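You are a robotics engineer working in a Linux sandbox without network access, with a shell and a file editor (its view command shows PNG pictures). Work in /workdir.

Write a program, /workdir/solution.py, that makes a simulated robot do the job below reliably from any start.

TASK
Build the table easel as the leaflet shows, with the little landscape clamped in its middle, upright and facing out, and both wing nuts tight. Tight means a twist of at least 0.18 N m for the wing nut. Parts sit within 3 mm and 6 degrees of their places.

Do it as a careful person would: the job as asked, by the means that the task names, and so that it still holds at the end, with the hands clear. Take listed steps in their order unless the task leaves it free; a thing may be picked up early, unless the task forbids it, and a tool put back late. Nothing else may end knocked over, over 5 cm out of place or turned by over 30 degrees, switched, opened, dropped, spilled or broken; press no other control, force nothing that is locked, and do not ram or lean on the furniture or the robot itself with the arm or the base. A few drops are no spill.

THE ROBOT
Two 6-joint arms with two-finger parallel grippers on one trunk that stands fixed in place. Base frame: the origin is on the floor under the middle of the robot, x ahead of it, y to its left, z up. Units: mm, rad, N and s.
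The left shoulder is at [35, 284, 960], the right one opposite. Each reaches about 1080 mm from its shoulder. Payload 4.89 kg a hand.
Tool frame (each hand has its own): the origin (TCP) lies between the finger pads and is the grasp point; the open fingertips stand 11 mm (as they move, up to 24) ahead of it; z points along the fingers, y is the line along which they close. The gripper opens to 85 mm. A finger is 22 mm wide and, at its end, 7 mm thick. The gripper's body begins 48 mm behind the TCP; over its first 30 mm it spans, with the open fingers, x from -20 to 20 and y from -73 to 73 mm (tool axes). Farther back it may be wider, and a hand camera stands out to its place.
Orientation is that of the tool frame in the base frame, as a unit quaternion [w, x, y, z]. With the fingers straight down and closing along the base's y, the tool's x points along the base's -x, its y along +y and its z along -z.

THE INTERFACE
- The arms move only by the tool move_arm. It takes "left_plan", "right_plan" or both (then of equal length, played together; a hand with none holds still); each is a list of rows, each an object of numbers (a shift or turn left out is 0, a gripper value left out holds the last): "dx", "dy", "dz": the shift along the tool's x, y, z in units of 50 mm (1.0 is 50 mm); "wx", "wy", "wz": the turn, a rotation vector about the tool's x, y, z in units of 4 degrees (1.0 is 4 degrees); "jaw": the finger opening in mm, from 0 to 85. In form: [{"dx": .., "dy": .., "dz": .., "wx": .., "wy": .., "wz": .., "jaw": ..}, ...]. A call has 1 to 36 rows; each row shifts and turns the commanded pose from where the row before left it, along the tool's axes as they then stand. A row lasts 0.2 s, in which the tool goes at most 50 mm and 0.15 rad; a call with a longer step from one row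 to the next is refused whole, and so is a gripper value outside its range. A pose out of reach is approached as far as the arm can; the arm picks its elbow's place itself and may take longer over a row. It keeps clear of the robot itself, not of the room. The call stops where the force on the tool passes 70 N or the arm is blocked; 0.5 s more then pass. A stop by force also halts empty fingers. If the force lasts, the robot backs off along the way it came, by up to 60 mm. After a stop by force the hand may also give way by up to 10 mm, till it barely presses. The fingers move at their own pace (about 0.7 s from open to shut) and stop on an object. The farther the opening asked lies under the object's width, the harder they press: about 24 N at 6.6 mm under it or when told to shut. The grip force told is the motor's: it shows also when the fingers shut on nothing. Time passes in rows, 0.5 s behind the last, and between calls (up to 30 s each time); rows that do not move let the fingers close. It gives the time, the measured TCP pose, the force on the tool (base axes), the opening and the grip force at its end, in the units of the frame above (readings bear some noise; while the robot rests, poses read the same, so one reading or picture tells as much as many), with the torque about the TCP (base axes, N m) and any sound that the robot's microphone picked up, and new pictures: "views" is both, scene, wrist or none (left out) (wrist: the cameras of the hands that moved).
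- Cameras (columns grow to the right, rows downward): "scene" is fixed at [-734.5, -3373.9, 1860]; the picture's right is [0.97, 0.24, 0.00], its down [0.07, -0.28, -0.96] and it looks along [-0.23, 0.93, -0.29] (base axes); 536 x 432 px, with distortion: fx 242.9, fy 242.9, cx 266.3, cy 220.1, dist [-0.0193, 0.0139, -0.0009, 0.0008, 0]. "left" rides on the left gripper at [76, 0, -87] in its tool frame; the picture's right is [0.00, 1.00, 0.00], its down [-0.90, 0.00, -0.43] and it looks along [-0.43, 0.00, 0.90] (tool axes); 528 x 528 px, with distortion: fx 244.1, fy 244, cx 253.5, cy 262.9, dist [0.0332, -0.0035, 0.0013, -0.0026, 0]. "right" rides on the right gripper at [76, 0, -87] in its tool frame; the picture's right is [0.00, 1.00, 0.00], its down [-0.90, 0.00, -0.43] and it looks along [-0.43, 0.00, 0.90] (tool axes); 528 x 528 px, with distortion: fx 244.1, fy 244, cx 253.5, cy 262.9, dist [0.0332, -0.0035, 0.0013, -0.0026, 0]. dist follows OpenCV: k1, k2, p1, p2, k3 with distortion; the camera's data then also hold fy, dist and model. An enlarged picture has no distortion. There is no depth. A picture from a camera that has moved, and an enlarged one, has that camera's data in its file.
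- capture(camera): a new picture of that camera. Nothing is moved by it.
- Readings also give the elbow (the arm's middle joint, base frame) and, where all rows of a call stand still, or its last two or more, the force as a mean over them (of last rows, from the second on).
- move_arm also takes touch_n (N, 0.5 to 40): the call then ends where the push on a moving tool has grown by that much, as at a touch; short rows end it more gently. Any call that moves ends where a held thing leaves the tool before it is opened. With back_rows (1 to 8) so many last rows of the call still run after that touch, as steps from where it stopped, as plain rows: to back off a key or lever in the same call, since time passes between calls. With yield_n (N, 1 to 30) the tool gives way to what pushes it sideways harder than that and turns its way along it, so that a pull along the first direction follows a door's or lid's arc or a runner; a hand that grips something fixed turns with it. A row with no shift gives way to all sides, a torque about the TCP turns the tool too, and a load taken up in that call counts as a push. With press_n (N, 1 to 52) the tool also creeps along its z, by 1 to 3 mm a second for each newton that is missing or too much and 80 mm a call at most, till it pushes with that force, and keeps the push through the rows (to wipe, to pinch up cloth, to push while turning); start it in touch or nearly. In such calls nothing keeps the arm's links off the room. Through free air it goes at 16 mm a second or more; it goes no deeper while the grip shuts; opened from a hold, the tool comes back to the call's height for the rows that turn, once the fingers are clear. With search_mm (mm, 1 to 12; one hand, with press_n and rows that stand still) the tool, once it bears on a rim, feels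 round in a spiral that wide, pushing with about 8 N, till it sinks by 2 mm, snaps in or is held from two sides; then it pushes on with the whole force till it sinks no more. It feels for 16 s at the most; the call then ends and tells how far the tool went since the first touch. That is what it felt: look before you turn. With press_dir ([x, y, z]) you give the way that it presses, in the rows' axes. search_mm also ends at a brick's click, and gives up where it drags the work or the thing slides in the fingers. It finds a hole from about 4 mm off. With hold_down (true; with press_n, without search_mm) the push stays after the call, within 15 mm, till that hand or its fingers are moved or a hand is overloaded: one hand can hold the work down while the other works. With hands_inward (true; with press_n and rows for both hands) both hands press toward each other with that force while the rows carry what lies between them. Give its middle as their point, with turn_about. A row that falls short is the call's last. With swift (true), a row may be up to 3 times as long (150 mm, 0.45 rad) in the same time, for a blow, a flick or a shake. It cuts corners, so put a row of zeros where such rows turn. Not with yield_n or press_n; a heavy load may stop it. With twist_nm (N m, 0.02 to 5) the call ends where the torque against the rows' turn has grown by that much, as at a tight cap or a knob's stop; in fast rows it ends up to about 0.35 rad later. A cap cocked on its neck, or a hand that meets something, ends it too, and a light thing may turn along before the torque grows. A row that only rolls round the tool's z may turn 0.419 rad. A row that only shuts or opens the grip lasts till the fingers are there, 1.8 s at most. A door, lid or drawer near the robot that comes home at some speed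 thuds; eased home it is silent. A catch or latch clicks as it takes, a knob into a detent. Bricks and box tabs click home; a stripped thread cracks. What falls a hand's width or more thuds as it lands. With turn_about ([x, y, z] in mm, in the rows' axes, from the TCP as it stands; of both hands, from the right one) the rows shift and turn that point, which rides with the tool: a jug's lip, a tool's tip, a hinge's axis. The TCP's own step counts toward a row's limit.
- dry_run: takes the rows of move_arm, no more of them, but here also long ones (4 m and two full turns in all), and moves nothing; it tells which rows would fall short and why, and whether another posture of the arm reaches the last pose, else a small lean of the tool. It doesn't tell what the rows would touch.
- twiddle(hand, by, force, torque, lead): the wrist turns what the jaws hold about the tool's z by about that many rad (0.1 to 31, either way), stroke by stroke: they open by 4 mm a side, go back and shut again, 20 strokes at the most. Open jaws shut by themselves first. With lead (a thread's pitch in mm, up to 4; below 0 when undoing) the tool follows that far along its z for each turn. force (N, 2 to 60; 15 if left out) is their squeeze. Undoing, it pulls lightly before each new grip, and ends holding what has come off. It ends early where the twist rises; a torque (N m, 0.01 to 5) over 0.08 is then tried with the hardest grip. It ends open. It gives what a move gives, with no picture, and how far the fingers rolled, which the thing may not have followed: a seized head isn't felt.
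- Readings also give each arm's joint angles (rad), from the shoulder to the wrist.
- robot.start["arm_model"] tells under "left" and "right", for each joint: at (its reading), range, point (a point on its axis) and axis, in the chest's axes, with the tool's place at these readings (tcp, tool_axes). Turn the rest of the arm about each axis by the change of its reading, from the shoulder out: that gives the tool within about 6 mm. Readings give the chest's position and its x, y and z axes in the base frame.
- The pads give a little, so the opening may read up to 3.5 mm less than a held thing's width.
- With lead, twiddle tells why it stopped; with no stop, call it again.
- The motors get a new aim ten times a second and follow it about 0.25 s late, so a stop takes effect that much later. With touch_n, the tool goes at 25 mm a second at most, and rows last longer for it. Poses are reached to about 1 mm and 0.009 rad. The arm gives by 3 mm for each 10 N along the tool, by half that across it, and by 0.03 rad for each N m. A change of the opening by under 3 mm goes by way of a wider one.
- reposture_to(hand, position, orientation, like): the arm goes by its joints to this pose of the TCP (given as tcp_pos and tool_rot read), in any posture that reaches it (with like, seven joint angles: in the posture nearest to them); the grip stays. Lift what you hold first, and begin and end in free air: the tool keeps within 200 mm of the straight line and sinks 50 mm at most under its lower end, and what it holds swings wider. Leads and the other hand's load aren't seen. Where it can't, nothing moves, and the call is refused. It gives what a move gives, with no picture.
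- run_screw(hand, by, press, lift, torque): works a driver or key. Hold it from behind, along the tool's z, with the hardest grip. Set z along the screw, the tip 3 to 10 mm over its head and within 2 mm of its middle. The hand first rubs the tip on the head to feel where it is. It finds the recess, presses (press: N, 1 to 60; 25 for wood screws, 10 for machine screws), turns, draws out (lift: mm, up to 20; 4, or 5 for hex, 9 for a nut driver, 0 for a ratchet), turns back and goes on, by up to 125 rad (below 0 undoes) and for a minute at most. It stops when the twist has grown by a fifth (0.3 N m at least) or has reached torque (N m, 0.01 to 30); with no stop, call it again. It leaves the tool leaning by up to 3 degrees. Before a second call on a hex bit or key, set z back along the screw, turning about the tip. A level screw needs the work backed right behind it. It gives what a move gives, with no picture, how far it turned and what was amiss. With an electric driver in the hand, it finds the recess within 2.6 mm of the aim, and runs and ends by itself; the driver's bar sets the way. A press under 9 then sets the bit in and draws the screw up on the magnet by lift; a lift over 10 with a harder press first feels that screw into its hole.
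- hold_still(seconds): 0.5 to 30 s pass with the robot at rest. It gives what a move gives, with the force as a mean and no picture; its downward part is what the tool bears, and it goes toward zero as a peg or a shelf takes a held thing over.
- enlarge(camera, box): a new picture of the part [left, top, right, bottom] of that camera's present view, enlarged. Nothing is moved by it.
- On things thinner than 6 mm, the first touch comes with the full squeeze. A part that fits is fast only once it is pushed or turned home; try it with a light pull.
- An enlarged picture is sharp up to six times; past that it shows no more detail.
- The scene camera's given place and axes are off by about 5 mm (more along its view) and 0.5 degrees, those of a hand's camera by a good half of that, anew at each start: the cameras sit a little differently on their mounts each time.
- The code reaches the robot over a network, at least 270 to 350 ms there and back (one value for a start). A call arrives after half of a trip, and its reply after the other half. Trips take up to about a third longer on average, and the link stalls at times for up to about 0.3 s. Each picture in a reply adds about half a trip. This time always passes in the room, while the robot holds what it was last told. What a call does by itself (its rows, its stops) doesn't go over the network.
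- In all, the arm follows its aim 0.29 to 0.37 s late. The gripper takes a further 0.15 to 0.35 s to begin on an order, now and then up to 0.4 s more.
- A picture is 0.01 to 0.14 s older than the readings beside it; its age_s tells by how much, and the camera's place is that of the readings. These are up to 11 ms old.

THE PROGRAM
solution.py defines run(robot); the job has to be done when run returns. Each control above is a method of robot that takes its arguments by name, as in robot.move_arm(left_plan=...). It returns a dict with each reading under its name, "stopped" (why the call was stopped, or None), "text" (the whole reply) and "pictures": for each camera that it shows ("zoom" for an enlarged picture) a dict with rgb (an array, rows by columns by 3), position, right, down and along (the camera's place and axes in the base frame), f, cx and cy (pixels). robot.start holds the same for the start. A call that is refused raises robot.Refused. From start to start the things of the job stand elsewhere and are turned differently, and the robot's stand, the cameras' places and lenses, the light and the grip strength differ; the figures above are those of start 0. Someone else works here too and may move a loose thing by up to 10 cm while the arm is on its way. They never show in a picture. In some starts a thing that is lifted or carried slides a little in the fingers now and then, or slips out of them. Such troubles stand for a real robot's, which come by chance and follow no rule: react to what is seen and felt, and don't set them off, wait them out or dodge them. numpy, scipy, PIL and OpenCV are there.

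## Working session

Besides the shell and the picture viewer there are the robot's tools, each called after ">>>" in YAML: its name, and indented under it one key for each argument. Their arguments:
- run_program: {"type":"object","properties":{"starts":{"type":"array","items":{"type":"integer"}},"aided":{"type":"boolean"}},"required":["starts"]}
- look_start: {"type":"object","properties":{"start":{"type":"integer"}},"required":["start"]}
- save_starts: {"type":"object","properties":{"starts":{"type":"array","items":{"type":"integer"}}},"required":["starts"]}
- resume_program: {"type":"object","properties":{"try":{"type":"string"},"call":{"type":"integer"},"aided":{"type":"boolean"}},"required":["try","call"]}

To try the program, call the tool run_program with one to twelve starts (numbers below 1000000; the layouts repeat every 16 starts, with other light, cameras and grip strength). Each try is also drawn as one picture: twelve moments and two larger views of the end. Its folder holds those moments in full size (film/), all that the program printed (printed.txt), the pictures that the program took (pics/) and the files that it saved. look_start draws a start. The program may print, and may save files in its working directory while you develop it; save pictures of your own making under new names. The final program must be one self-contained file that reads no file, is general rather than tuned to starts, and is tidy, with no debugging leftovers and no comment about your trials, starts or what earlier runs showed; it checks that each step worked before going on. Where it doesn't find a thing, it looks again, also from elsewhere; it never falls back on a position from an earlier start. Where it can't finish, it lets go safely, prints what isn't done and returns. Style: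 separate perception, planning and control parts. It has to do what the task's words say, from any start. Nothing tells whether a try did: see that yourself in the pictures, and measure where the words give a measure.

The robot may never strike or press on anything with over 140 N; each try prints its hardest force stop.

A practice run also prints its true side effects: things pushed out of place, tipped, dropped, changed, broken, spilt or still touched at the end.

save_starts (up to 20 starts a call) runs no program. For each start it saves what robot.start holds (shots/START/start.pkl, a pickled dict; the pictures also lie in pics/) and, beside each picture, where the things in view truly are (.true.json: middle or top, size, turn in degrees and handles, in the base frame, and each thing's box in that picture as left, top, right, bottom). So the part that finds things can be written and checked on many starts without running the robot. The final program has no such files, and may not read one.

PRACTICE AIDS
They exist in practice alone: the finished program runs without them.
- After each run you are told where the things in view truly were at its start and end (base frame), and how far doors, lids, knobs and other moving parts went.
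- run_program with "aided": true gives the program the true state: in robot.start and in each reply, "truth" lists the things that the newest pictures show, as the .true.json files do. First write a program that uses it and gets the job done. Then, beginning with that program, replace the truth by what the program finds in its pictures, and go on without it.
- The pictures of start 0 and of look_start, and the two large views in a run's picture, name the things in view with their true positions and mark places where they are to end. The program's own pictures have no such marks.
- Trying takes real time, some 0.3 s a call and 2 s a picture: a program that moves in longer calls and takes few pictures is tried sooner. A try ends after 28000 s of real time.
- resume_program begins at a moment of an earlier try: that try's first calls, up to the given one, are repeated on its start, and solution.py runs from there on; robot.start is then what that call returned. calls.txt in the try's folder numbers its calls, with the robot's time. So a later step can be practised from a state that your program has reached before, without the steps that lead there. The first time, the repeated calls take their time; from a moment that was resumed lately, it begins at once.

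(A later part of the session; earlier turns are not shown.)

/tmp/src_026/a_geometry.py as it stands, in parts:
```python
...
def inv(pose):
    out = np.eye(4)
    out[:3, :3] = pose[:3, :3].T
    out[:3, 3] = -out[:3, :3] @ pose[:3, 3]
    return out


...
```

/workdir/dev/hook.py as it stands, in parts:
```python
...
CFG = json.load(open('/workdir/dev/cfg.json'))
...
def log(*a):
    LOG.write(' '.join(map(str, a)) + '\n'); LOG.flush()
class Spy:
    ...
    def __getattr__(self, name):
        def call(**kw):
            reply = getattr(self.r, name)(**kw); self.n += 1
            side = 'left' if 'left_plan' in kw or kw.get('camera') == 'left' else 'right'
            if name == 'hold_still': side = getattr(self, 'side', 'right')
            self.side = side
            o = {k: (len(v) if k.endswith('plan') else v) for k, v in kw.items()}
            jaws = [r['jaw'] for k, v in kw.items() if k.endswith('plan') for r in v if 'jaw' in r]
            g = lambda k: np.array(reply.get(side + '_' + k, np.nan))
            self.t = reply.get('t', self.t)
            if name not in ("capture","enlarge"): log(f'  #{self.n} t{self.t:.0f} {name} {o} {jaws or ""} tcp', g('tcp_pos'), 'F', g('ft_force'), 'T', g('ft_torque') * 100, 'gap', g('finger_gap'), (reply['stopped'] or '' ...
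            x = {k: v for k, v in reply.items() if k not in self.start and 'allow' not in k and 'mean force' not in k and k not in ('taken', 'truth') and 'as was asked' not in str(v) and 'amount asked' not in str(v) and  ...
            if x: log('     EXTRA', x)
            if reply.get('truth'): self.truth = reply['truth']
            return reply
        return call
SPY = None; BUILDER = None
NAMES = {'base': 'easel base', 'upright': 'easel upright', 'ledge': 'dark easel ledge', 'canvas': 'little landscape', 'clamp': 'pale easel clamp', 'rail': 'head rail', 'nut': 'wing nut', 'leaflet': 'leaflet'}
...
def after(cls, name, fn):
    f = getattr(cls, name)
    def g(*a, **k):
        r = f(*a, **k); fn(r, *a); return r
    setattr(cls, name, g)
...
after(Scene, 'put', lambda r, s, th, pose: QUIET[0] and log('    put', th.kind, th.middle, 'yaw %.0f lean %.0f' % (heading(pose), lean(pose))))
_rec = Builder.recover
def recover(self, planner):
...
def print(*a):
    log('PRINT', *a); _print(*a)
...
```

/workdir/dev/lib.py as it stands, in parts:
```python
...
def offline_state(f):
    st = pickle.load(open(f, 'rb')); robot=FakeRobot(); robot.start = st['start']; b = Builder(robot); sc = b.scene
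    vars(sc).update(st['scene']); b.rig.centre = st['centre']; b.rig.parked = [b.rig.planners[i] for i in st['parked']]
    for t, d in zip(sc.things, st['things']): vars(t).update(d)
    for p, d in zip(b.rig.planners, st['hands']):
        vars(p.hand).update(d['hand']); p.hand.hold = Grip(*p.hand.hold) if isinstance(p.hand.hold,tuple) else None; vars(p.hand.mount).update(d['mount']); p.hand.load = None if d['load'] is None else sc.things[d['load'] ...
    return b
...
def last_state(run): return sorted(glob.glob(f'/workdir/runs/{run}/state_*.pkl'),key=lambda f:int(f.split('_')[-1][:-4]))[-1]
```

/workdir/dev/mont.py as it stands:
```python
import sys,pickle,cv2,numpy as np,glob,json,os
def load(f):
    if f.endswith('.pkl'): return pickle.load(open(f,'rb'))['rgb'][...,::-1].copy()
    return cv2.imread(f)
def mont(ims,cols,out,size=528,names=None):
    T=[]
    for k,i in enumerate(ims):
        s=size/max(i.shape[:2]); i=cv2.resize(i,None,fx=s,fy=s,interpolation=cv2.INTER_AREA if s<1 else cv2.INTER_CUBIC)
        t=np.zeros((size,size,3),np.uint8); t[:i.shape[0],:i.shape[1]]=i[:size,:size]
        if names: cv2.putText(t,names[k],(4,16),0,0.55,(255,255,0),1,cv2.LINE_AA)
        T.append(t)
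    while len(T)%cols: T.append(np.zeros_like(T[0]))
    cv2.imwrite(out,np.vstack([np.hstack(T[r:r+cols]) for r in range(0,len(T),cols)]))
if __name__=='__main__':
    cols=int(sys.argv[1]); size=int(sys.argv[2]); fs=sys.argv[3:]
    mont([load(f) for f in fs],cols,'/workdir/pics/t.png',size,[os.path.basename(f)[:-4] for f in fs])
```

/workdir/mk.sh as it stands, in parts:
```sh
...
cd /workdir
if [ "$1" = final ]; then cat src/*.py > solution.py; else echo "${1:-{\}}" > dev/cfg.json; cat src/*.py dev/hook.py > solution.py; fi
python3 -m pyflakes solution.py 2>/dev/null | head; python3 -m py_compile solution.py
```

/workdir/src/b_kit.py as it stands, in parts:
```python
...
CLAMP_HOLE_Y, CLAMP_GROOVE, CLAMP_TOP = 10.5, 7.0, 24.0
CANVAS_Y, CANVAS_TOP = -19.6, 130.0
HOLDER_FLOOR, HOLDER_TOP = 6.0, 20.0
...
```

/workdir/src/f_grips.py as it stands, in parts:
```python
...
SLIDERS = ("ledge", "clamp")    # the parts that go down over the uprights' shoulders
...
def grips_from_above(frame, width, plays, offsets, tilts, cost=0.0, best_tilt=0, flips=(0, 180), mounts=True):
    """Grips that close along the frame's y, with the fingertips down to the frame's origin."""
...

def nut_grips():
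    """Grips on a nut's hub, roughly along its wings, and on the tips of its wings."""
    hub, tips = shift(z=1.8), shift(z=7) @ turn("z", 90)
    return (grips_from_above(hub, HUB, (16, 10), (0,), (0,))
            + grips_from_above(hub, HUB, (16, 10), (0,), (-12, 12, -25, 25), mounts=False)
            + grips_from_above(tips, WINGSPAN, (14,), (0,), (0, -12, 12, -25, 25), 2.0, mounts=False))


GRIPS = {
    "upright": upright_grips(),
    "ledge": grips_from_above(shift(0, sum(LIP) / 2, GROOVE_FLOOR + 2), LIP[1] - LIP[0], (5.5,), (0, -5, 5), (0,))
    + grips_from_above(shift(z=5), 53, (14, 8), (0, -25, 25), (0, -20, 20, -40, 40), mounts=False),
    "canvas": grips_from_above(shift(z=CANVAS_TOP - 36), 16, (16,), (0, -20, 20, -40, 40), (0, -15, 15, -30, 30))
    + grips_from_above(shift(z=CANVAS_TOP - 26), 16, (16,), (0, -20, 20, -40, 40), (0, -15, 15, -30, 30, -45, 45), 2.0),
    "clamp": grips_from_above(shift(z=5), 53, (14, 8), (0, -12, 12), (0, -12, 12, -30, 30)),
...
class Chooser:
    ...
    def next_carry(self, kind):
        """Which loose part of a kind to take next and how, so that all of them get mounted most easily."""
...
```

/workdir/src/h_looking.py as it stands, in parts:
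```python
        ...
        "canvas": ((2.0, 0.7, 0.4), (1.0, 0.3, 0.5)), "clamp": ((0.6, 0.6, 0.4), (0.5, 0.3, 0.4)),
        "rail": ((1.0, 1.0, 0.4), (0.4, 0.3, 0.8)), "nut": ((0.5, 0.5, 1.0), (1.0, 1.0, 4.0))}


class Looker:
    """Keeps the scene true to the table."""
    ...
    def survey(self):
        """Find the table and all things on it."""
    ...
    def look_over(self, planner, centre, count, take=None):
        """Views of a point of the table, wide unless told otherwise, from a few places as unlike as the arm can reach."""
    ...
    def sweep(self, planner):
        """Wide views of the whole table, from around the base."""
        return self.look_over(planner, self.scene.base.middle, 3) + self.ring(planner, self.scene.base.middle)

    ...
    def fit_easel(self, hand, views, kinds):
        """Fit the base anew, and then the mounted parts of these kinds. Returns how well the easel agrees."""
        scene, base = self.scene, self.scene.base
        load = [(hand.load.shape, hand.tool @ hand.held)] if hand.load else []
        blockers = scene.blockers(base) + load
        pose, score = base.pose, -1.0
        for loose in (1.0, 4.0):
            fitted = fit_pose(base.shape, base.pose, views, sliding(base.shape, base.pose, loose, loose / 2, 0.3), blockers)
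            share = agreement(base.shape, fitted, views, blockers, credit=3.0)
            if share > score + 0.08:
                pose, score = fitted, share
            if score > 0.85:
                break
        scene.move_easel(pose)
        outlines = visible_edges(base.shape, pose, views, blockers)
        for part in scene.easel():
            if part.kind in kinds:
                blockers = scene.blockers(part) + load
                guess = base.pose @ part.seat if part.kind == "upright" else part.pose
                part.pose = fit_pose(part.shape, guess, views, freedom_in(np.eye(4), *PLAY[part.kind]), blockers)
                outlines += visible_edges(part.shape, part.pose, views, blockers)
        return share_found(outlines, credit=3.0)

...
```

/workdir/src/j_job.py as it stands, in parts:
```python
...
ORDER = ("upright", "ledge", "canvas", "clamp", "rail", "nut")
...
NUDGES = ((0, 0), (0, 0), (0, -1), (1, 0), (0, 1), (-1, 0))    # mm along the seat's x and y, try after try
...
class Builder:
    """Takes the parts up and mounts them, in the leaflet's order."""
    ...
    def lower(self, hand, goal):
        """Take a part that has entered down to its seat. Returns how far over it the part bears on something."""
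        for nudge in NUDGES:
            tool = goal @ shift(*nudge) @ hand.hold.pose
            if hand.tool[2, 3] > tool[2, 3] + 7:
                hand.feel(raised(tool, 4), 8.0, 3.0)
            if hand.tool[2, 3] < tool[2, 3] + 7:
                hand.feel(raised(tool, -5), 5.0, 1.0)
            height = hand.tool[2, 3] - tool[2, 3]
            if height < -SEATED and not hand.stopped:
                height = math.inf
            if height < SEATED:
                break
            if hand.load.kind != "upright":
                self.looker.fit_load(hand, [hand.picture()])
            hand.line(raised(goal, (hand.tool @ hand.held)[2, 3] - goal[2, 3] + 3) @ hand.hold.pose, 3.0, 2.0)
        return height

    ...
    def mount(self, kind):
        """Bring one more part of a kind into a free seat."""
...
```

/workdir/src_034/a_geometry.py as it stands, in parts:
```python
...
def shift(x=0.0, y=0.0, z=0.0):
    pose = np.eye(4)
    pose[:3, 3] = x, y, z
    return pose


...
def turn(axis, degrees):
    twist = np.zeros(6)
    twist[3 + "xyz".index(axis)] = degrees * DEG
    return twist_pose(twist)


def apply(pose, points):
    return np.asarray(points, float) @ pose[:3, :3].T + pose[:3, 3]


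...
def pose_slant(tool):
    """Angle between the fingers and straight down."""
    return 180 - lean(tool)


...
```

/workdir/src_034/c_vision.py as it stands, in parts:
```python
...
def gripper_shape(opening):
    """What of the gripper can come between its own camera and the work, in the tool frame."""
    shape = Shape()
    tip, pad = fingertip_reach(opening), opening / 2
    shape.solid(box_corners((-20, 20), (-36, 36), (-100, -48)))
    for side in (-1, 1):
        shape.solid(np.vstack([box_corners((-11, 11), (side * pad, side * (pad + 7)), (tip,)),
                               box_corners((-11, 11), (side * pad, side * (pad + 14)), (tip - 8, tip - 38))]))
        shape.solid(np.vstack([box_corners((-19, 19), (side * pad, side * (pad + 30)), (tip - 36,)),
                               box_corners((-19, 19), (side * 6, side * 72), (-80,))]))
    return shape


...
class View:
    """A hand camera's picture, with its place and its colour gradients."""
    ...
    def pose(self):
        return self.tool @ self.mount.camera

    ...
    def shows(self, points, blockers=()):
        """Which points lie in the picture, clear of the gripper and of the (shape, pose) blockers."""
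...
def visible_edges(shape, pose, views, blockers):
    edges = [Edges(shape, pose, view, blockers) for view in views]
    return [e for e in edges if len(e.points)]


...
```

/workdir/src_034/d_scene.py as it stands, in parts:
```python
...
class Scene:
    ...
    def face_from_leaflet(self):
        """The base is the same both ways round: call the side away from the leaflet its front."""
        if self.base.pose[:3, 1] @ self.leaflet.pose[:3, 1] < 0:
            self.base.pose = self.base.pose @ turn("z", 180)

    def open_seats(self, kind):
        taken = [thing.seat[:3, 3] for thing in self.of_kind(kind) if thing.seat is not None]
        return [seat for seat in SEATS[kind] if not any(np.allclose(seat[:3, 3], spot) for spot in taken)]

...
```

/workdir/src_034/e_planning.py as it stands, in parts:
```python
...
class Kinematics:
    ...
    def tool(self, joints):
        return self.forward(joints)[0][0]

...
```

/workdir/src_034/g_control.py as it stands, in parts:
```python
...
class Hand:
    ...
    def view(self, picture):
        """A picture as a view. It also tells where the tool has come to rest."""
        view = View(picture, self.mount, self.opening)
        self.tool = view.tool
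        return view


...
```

```bash
cd /workdir; cp -r src src_040; sed -i 's/shape.solid(box_corners((-20, 20), (-36, 36), (-100, -48)))/shape.solid(box_corners((-20, 20), (-36, 36), (-100, -54)))/' src/c_vision.py; cat > dev/q5.py <<'E'
from lib import *
b=offline_state(last_state('040_start102')); hand=b.rig.planners[1].hand
v=View(hand.mount.lens,hand.mount,16)
ends=np.array([[89.7,0,129.5],[-89.7,0,129.5]])
for depth in (36,26):
  print('depth',depth)
  for off in (-40,-20,0,20,40):
    row=[]
    for tilt in (-45,-30,-15,0,15,30,45):
        g=grips_from_above(shift(z=CANVAS_TOP-depth),16,(16,),(off,),(tilt,),flips=(0,))[0]
        s=[v.shows(apply(v.tool@shift(dx,0,0)@inv(g.pose),ends)) for dx in (-2,2)]
        s=s[0]&s[1]
        row.append('%4d:%s%s'%(tilt,'F' if s[0] else '-','N' if s[1] else '-'))
    print('%4d'%off,*row)
E
cd dev; OMP_NUM_THREADS=1 python3 q5.py
```

```text
depth 36
 -40  -45:-N  -30:-N  -15:-N    0:--   15:--   30:F-   45:F-
 -20  -45:-N  -30:FN  -15:-N    0:--   15:F-   30:F-   45:F-
   0  -45:FN  -30:FN  -15:F-    0:F-   15:F-   30:F-   45:F-
  20  -45:FN  -30:FN  -15:F-    0:F-   15:F-   30:F-   45:F-
  40  -45:FN  -30:FN  -15:F-    0:F-   15:F-   30:F-   45:F-
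depth 26
 -40  -45:-N  -30:-N  -15:-N    0:-N   15:--   30:F-   45:F-
 -20  -45:FN  -30:FN  -15:-N    0:--   15:F-   30:F-   45:F-
   0  -45:FN  -30:FN  -15:FN    0:F-   15:F-   30:F-   45:F-
  20  -45:FN  -30:FN  -15:F-    0:F-   15:F-   30:F-   45:F-
  40  -45:FN  -30:FN  -15:F-    0:F-   15:F-   30:F-   45:F-
```

```bash
cd /workdir; python3 - <<'E'
import re
def sub(f,a,b):
    s=open(f).read(); assert s.count(a)==1,(f,a,s.count(a)); open(f,'w').write(s.replace(a,b))
sub('src/f_grips.py','''grips_from_above(shift(z=CANVAS_TOP - 36), 16, (16,), (0, -20, 20, -40, 40), (0, -15, 15, -30, 30))
    + grips_from_above(shift(z=CANVAS_TOP - 26), 16, (16,), (0, -20, 20, -40, 40), (0, -15, 15, -30, 30, -45, 45), 2.0),''',
'''grips_from_above(shift(z=CANVAS_TOP - 36), 16, (16,), (0, -20, 20, -40, 40), (0, -15, 15, -30, 30))
    + grips_from_above(shift(z=CANVAS_TOP - 26), 16, (16,), (0, -20, 20, -40, 40), (0, -15, 15, -30, 30, -45, 45), 2.0), ''')
sub('src/f_grips.py','2.0), \n','2.0),\n')
sub('src/h_looking.py','''                guess = base.pose @ part.seat if part.kind == "upright" else part.pose''',
'''                guess = base.pose @ turn("x", sag) @ part.seat if part.kind == "upright" else part.pose''')
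sub('src/h_looking.py','''        outlines = visible_edges(base.shape, pose, views, blockers)
        for part''','''        outlines = visible_edges(base.shape, pose, views, blockers)
        sag = 0.0 if scene.open_seats("ledge") else SAG
        for part''')
sub('src/h_looking.py','''(1.0, 1.0, 4.0))}

''','''(1.0, 1.0, 4.0))}
SAG = 0.3    # degrees by which the weight on the ledge draws the uprights forward in their mortises

''')
sub('src/j_job.py','''        for nudge in NUDGES:
            goal = self.sight''','''        for nudge in np.multiply(NUDGES, 2 if kind in SLIDERS else 1):
            goal = self.sight''')
E
sed -n 1,30p dev/p1.py; grep -n "offset" src/f_grips.py | head
```

```text
exec(open('/workdir/dev/lib.py').read())
NAMES={'base':'easel base','upright':'easel upright','ledge':'dark easel ledge','canvas':'little landscape','clamp':'pale easel clamp','rail':'head rail','nut':'wing nut','leaflet':'leaflet'}
cal=pickle.load(open('/workdir/data/cal.pkl','rb'))
import os
def scene_of(s):
    f=f'/workdir/data/scene{s}.pkl'
    sc=Scene(1000,1000)
    if not os.path.exists(f):
        d,m,w,z=load_survey(s); m.correction=cal[s][0]; base=cal[s][1]; m.table_colour=table_colour(w,base[:3,3],720)
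        sc.table=base[2,3]; sc.base.pose=base
        lost=sc.find([t for t in sc.things if t.kind!='holder'],w,base[:3,3],520); sc.map_clutter(w)
        print('lost',[t.kind for t in lost],'leaflet',sc.leaflet.pose[:3,3],heading(sc.leaflet.pose),'canvas',heading(sc.canvas.pose))
        pickle.dump((sc.table,[t.pose for t in sc.things],sc.clutter),open(f,'wb'))
    sc.table,poses,sc.clutter=pickle.load(open(f,'rb'))
    for t,p in zip(sc.things,poses): t.pose=p
    sc.mark_ground(); return sc
class R: pass
def rig(s,sc):
    r=R(); r.start=pickle.load(open(f'/workdir/shots/{s}/start.pkl','rb'))
    hands=[Hand(r,'left'),Hand(r,'right')]; hands[1].calibrated=True
    return [Planner(hands[0],hands[1],sc),Planner(hands[1],hands[0],sc)]
def play(s,flip=0,routes=False):
        sc=scene_of(s); pl=rig(s,sc); ch=Chooser(sc,pl); t0=time.time(); sc.face_from_leaflet()
        sc.base.pose=sc.base.pose@turn('z',flip); out=f'{s} {flip}: '; worst=999
        for p in pl: p.hand.joints=p.PARKED; p.hand.aim=p.arm.tool(p.PARKED)
        for kind in ORDER:
            for k in range(6):
                if not any(t.seat is None for t in sc.of_kind(kind)): break
                th,c=ch.next_carry(kind)
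                if c is None:
23:def grips_from_above(frame, width, plays, offsets, tilts, cost=0.0, best_tilt=0, flips=(0, 180), mounts=True):
26:    for flip, tilt, offset, play in itertools.product(flips, tilts, offsets, plays):
28:        pose = (frame @ shift(offset, 0, height) @ turn("z", flip) @ POINTING_DOWN @ turn("y", tilt)
30:        price = cost + abs(tilt - best_tilt) / 12 + abs(offset) / 15 + (plays[0] - play) / 10
69:            offsets = (0,) if kind == "nut" else length * np.array([-0.38, -0.13, 0.13, 0.38])
70:            grips += grips_from_above(inv(lying) @ shift(z=1.8), width, (8,), offsets, (0, -25, 25, -50, 50), 5.0, mounts=False)
74:def leaning_grips(frame, width, offsets, slants):
77:            grips_from_above(frame, width, (9,), offsets, sign * np.array(slants), flips=(flip,), mounts=False)]
```

```bash
cd /workdir; sed -n 30,60p dev/p1.py; cat > dev/q6.py <<'E'
from lib import *
def cg(offs):
    return [grip for yaw in (0, 180) for depth, tilts, cost in ((36, (0, -15, 15, -30, 30), 0.0), (26, (0, -15, 15, -30, 30, -45, 45), 2.0))
            for off,ts in [(o,[t for t in tilts if o>=0 or t not in (0,15)]) for o in offs]
            for grip in grips_from_above(turn("z", yaw) @ shift(z=CANVAS_TOP - depth), 16, (16,), (off,), ts, cost, flips=(0,))]
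old=GRIPS['canvas']
for d in sorted(glob.glob('/workdir/runs/040_*')):
    L=open(d+'/log.txt').read().split('\n'); i=[k for k,l in enumerate(L) if l.startswith('> mount canvas')][0]; n=L[i-1].split()[1]
    out=[]
    for G in (old,cg((0,20,40)),cg((0,20,40,-20,-40))):
        GRIPS['canvas']=G
        b=offline_state(f'{d}/state_{n}.pkl'); th,c=b.chooser.next_carry('canvas')
        out.append(c and f'{c.planner.hand.side[0]} {c.cost:.1f} sl{pose_slant(th.pose@c.grip.pose):.0f} {"RELAY" if c.seat is None else ""}')
    print(d[-3:],out,flush=True)
E
cd dev; OMP_NUM_THREADS=1 python3 q6.py
```

```text
                if c is None:
                    out+=kind[:3].upper()+' NONE | '; th.seat=sc.open_seats(kind)[0]; th.pose=sc.base.pose@th.seat; continue
                tool=th.pose@c.grip.pose; p=c.planner
                out+='%s %s %.1f t%.0f%s| '%(kind[:3],p.hand.side[0],c.cost,pose_slant(tool),' RELAY' if c.seat is None else '')
                p.hand.calibrated=True
                goal=c.goal if c.seat is None else sc.base.pose@c.seat
                for q in (p.arm.solve(tool),p.arm.solve(goal@c.grip.pose)):
                    worst=min(worst,sphere_gaps(p.arm.spheres(q)[None],p.other.arm.spheres(p.PARKED)[None])[0])
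                if routes:
                    t1=time.time(); p.other.joints=p.PARKED; p.other.aim=p.other.arm.tool(p.PARKED)
                    if p.route(tool@shift(z=-STANDOFF),round(c.grip.opening)) is None: out+='NOROUTE1 '
                    p.hand.aim=raised(tool,LIFT); p.hand.joints=p.arm.solve(p.hand.aim); th.pose=None
                    g=raised(goal,LIFT) if c.seat is None else goal@entry_stages(kind,c.seat)[0]
                    p.hand.load,p.hand.hold,p.hand.opening=th,c.grip,c.grip.width; r=p.route(g@c.grip.pose); p.hand.load,p.hand.opening=None,c.grip.opening
                    if r is None: out+='NOROUTE2 '
                    if time.time()-t1>6: out+='(%.0fs) '%(time.time()-t1)
                    p.hand.aim=ch.retreat(p,th,goal@c.grip.pose,c.grip.opening)[1]; p.hand.joints=p.arm.solve(p.hand.aim)
                sc.holder_empty|=th is sc.canvas
                th.pose,th.seat=goal,c.seat
                if kind=='canvas' and c.seat is not None:
                    o=p.view_poses(th.middle,(300,380,460),(35,50),heading(th.pose)+np.array([-125,-90,-55,55,90,125])); o=sorted(o,key=lambda o:p.travel(o[1])); out+='[face %d %s] '%(len(o),o and p.route(o[0][0]) is not None)
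        print(out,'other %.0f'%worst,round(time.time()-t0),flush=True)
if __name__=='__main__':
  for s in map(int,sys.argv[2:]): play(s,routes='r' in sys.argv[1],flip=180*('f' in sys.argv[1]))
101 ['r 5.9 sl15 RELAY', 'r 5.9 sl15 RELAY', 'r 5.9 sl15 RELAY']
102 ['r 5.4 sl15 ', 'r 10.0 sl15 ', 'r 5.4 sl15 ']
104 ['r 2.4 sl0 ', 'r 2.4 sl0 ', 'r 2.4 sl0 ']
105 ['r 4.9 sl30 RELAY', 'r 4.9 sl30 RELAY', 'r 4.9 sl30 RELAY']
107 ['r 2.4 sl0 ', 'r 2.4 sl0 ', 'r 2.4 sl0 ']
108 ['l 4.9 sl30 RELAY', 'l 4.9 sl30 RELAY', 'l 4.9 sl30 RELAY']
109 ['r 4.9 sl30 RELAY', 'r 4.9 sl30 RELAY', 'r 4.9 sl30 RELAY']
110 ['r 2.4 sl0 ', 'r 2.4 sl0 ', 'r 2.4 sl0 ']
111 ['r 2.4 sl0 ', 'r 2.4 sl0 ', 'r 2.4 sl0 ']
112 ['r 7.2 sl15 ', 'r 4.5 sl15 RELAY', 'r 7.2 sl15 ']
113 ['r 2.4 sl0 ', 'r 2.4 sl0 ', 'r 2.4 sl0 ']
115 ['r 2.3 sl0 ', 'r 2.3 sl0 ', 'r 2.3 sl0 ']
```

```bash
cd /workdir; python3 - <<'E'
def sub(f,a,b):
    s=open(f).read(); assert s.count(a)==1,(f,a,s.count(a)); open(f,'w').write(s.replace(a,b))
sub('src/f_grips.py','''grips_from_above(shift(z=CANVAS_TOP - 36), 16, (16,), (0, -20, 20, -40, 40), (0, -15, 15, -30, 30))
    + grips_from_above(shift(z=CANVAS_TOP - 26), 16, (16,), (0, -20, 20, -40, 40), (0, -15, 15, -30, 30, -45, 45), 2.0),''',
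'''canvas_grips(36, (-15, -30, 30), 0.0) + canvas_grips(26, (-15, -30, 30, -45, 45), 2.0),''')
sub('src/f_grips.py','''def nut_grips():''','''def canvas_grips(depth, tilts, cost):
    """Grips on the canvas's top edge that leave one of its ends in the camera's view."""
    return [grip for yaw in (0, 180) for offsets, more in (((0, 20, 40), (0, 15)), ((-20, -40), ())) for grip in
            grips_from_above(turn("z", yaw) @ shift(z=CANVAS_TOP - depth), CANVAS_DEPTH, (16,), offsets, more + tilts,
                             cost, flips=(0,))]


def nut_grips():''')
sub('src/b_kit.py','CANVAS_Y, CANVAS_TOP = -19.6, 130.0','CANVAS_Y, CANVAS_TOP, CANVAS_LENGTH, CANVAS_DEPTH = -19.6, 130.0, 180.0, 16.0')
sub('dev/hook.py','''        def call(**kw):
            reply = getattr''','''        def call(**kw):
            if DROP['at'] is not None and name == 'move_arm':
                key = [k for k in kw if k.endswith('plan')][0]; rows = kw[key]
                if 'touch_n' in kw: DROP['at'] = None
                elif len(rows) >= DROP['at']:
                    at, DROP['at'] = DROP['at'], None; DROP['left'] -= 1; log('DROPPING at row', at)
                    rows = rows[:at + 1]; rows[max(at - 3, 0)]['jaw'] = 23.0
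                    call(**{key: rows}); call(**{key: [{}] * 3}); reply = call(**{key: [{'jaw': 0.0}]})
                    return dict(reply, stopped='the held thing left the tool')
                else: DROP['at'] -= len(rows)
            reply = getattr''')
sub('dev/hook.py','''SPY = None; BUILDER''','''DROP = dict(at=None, left=CFG.get('drops', 0))
SPY = None; BUILDER''')
sub('dev/hook.py','''_rec = Builder.recover''','''RND = np.random.default_rng()
def arm_drop(r, s, thing, hand, grip):
    if thing.kind == 'canvas' and DROP['left'] > 0 and hand.hold.width > 0:
        u = RND.random(); DROP['at'] = int(RND.integers(5, 7) if u < 0.25 else RND.integers(12, 20) if u < 0.65 else RND.integers(20, 34))
after(Builder, 'grasp', arm_drop)
_rec = Builder.recover''')
E
cat > dev/e15.py <<'E'
b.looker.survey(); b.scene.face_from_leaflet()
for kind in ORDER[:2]:
    while b.scene.open_seats(kind): b.mount(kind)
def rec(planner):
    hand = planner.hand; thing, hand.load = hand.load, None
    hand.grip(hand.hold.opening); near = (hand.tool @ hand.held)[:3, 3]; n0 = robot.n
    b.looker.look_over(planner, np.r_[near[:2], b.scene.table], 2); n1 = robot.n
    t = [t for t in robot.truth if t['name'] == 'little landscape']
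    b.looker.sweep(planner)
    t = t or [t for t in robot.truth if t['name'] == 'little landscape']
    log('RESULT', dict(near=near.tolist(), n0=n0, n1=n1, n2=robot.n, side=hand.side, opening=hand.opening, truth=t and t[0])); print(t and [t[0][k] for k in ('centre', 'yaw', 'tilt', 'foot_top_z')])
    raise StopIteration
b.recover = rec
try: b.mount('canvas')
except StopIteration: pass
E
./mk.sh '{"script":"/workdir/dev/e15.py","drops":1}'; cd dev; OMP_NUM_THREADS=1 python3 q6.py | head -3; cd ..; OMP_NUM_THREADS=1 python3 dev/smoke.py | tail -3
```

```text
101 ['r 5.9 sl15 RELAY', 'r 5.9 sl15 RELAY', 'r 5.9 sl15 RELAY']
102 ['r 5.4 sl15 ', 'r 10.0 sl15 ', 'r 5.4 sl15 ']
104 ['r 2.4 sl0 ', 'r 2.4 sl0 ', 'r 2.4 sl0 ']
<run_path>.NoWay: the left arm was short of its aim
calls 2 cpu 1 real 0
Traceback (most recent call last):
  File "/workdir/dev/q6.py", line 14, in <module>
    print(d[-3:],out,flush=True)
    ~~~~~^^^^^^^^^^^^^^^^^^^^^^^
BrokenPipeError: [Errno 32] Broken pipe
Exception ignored on flushing sys.stdout:
BrokenPipeError: [Errno 32] Broken pipe
```

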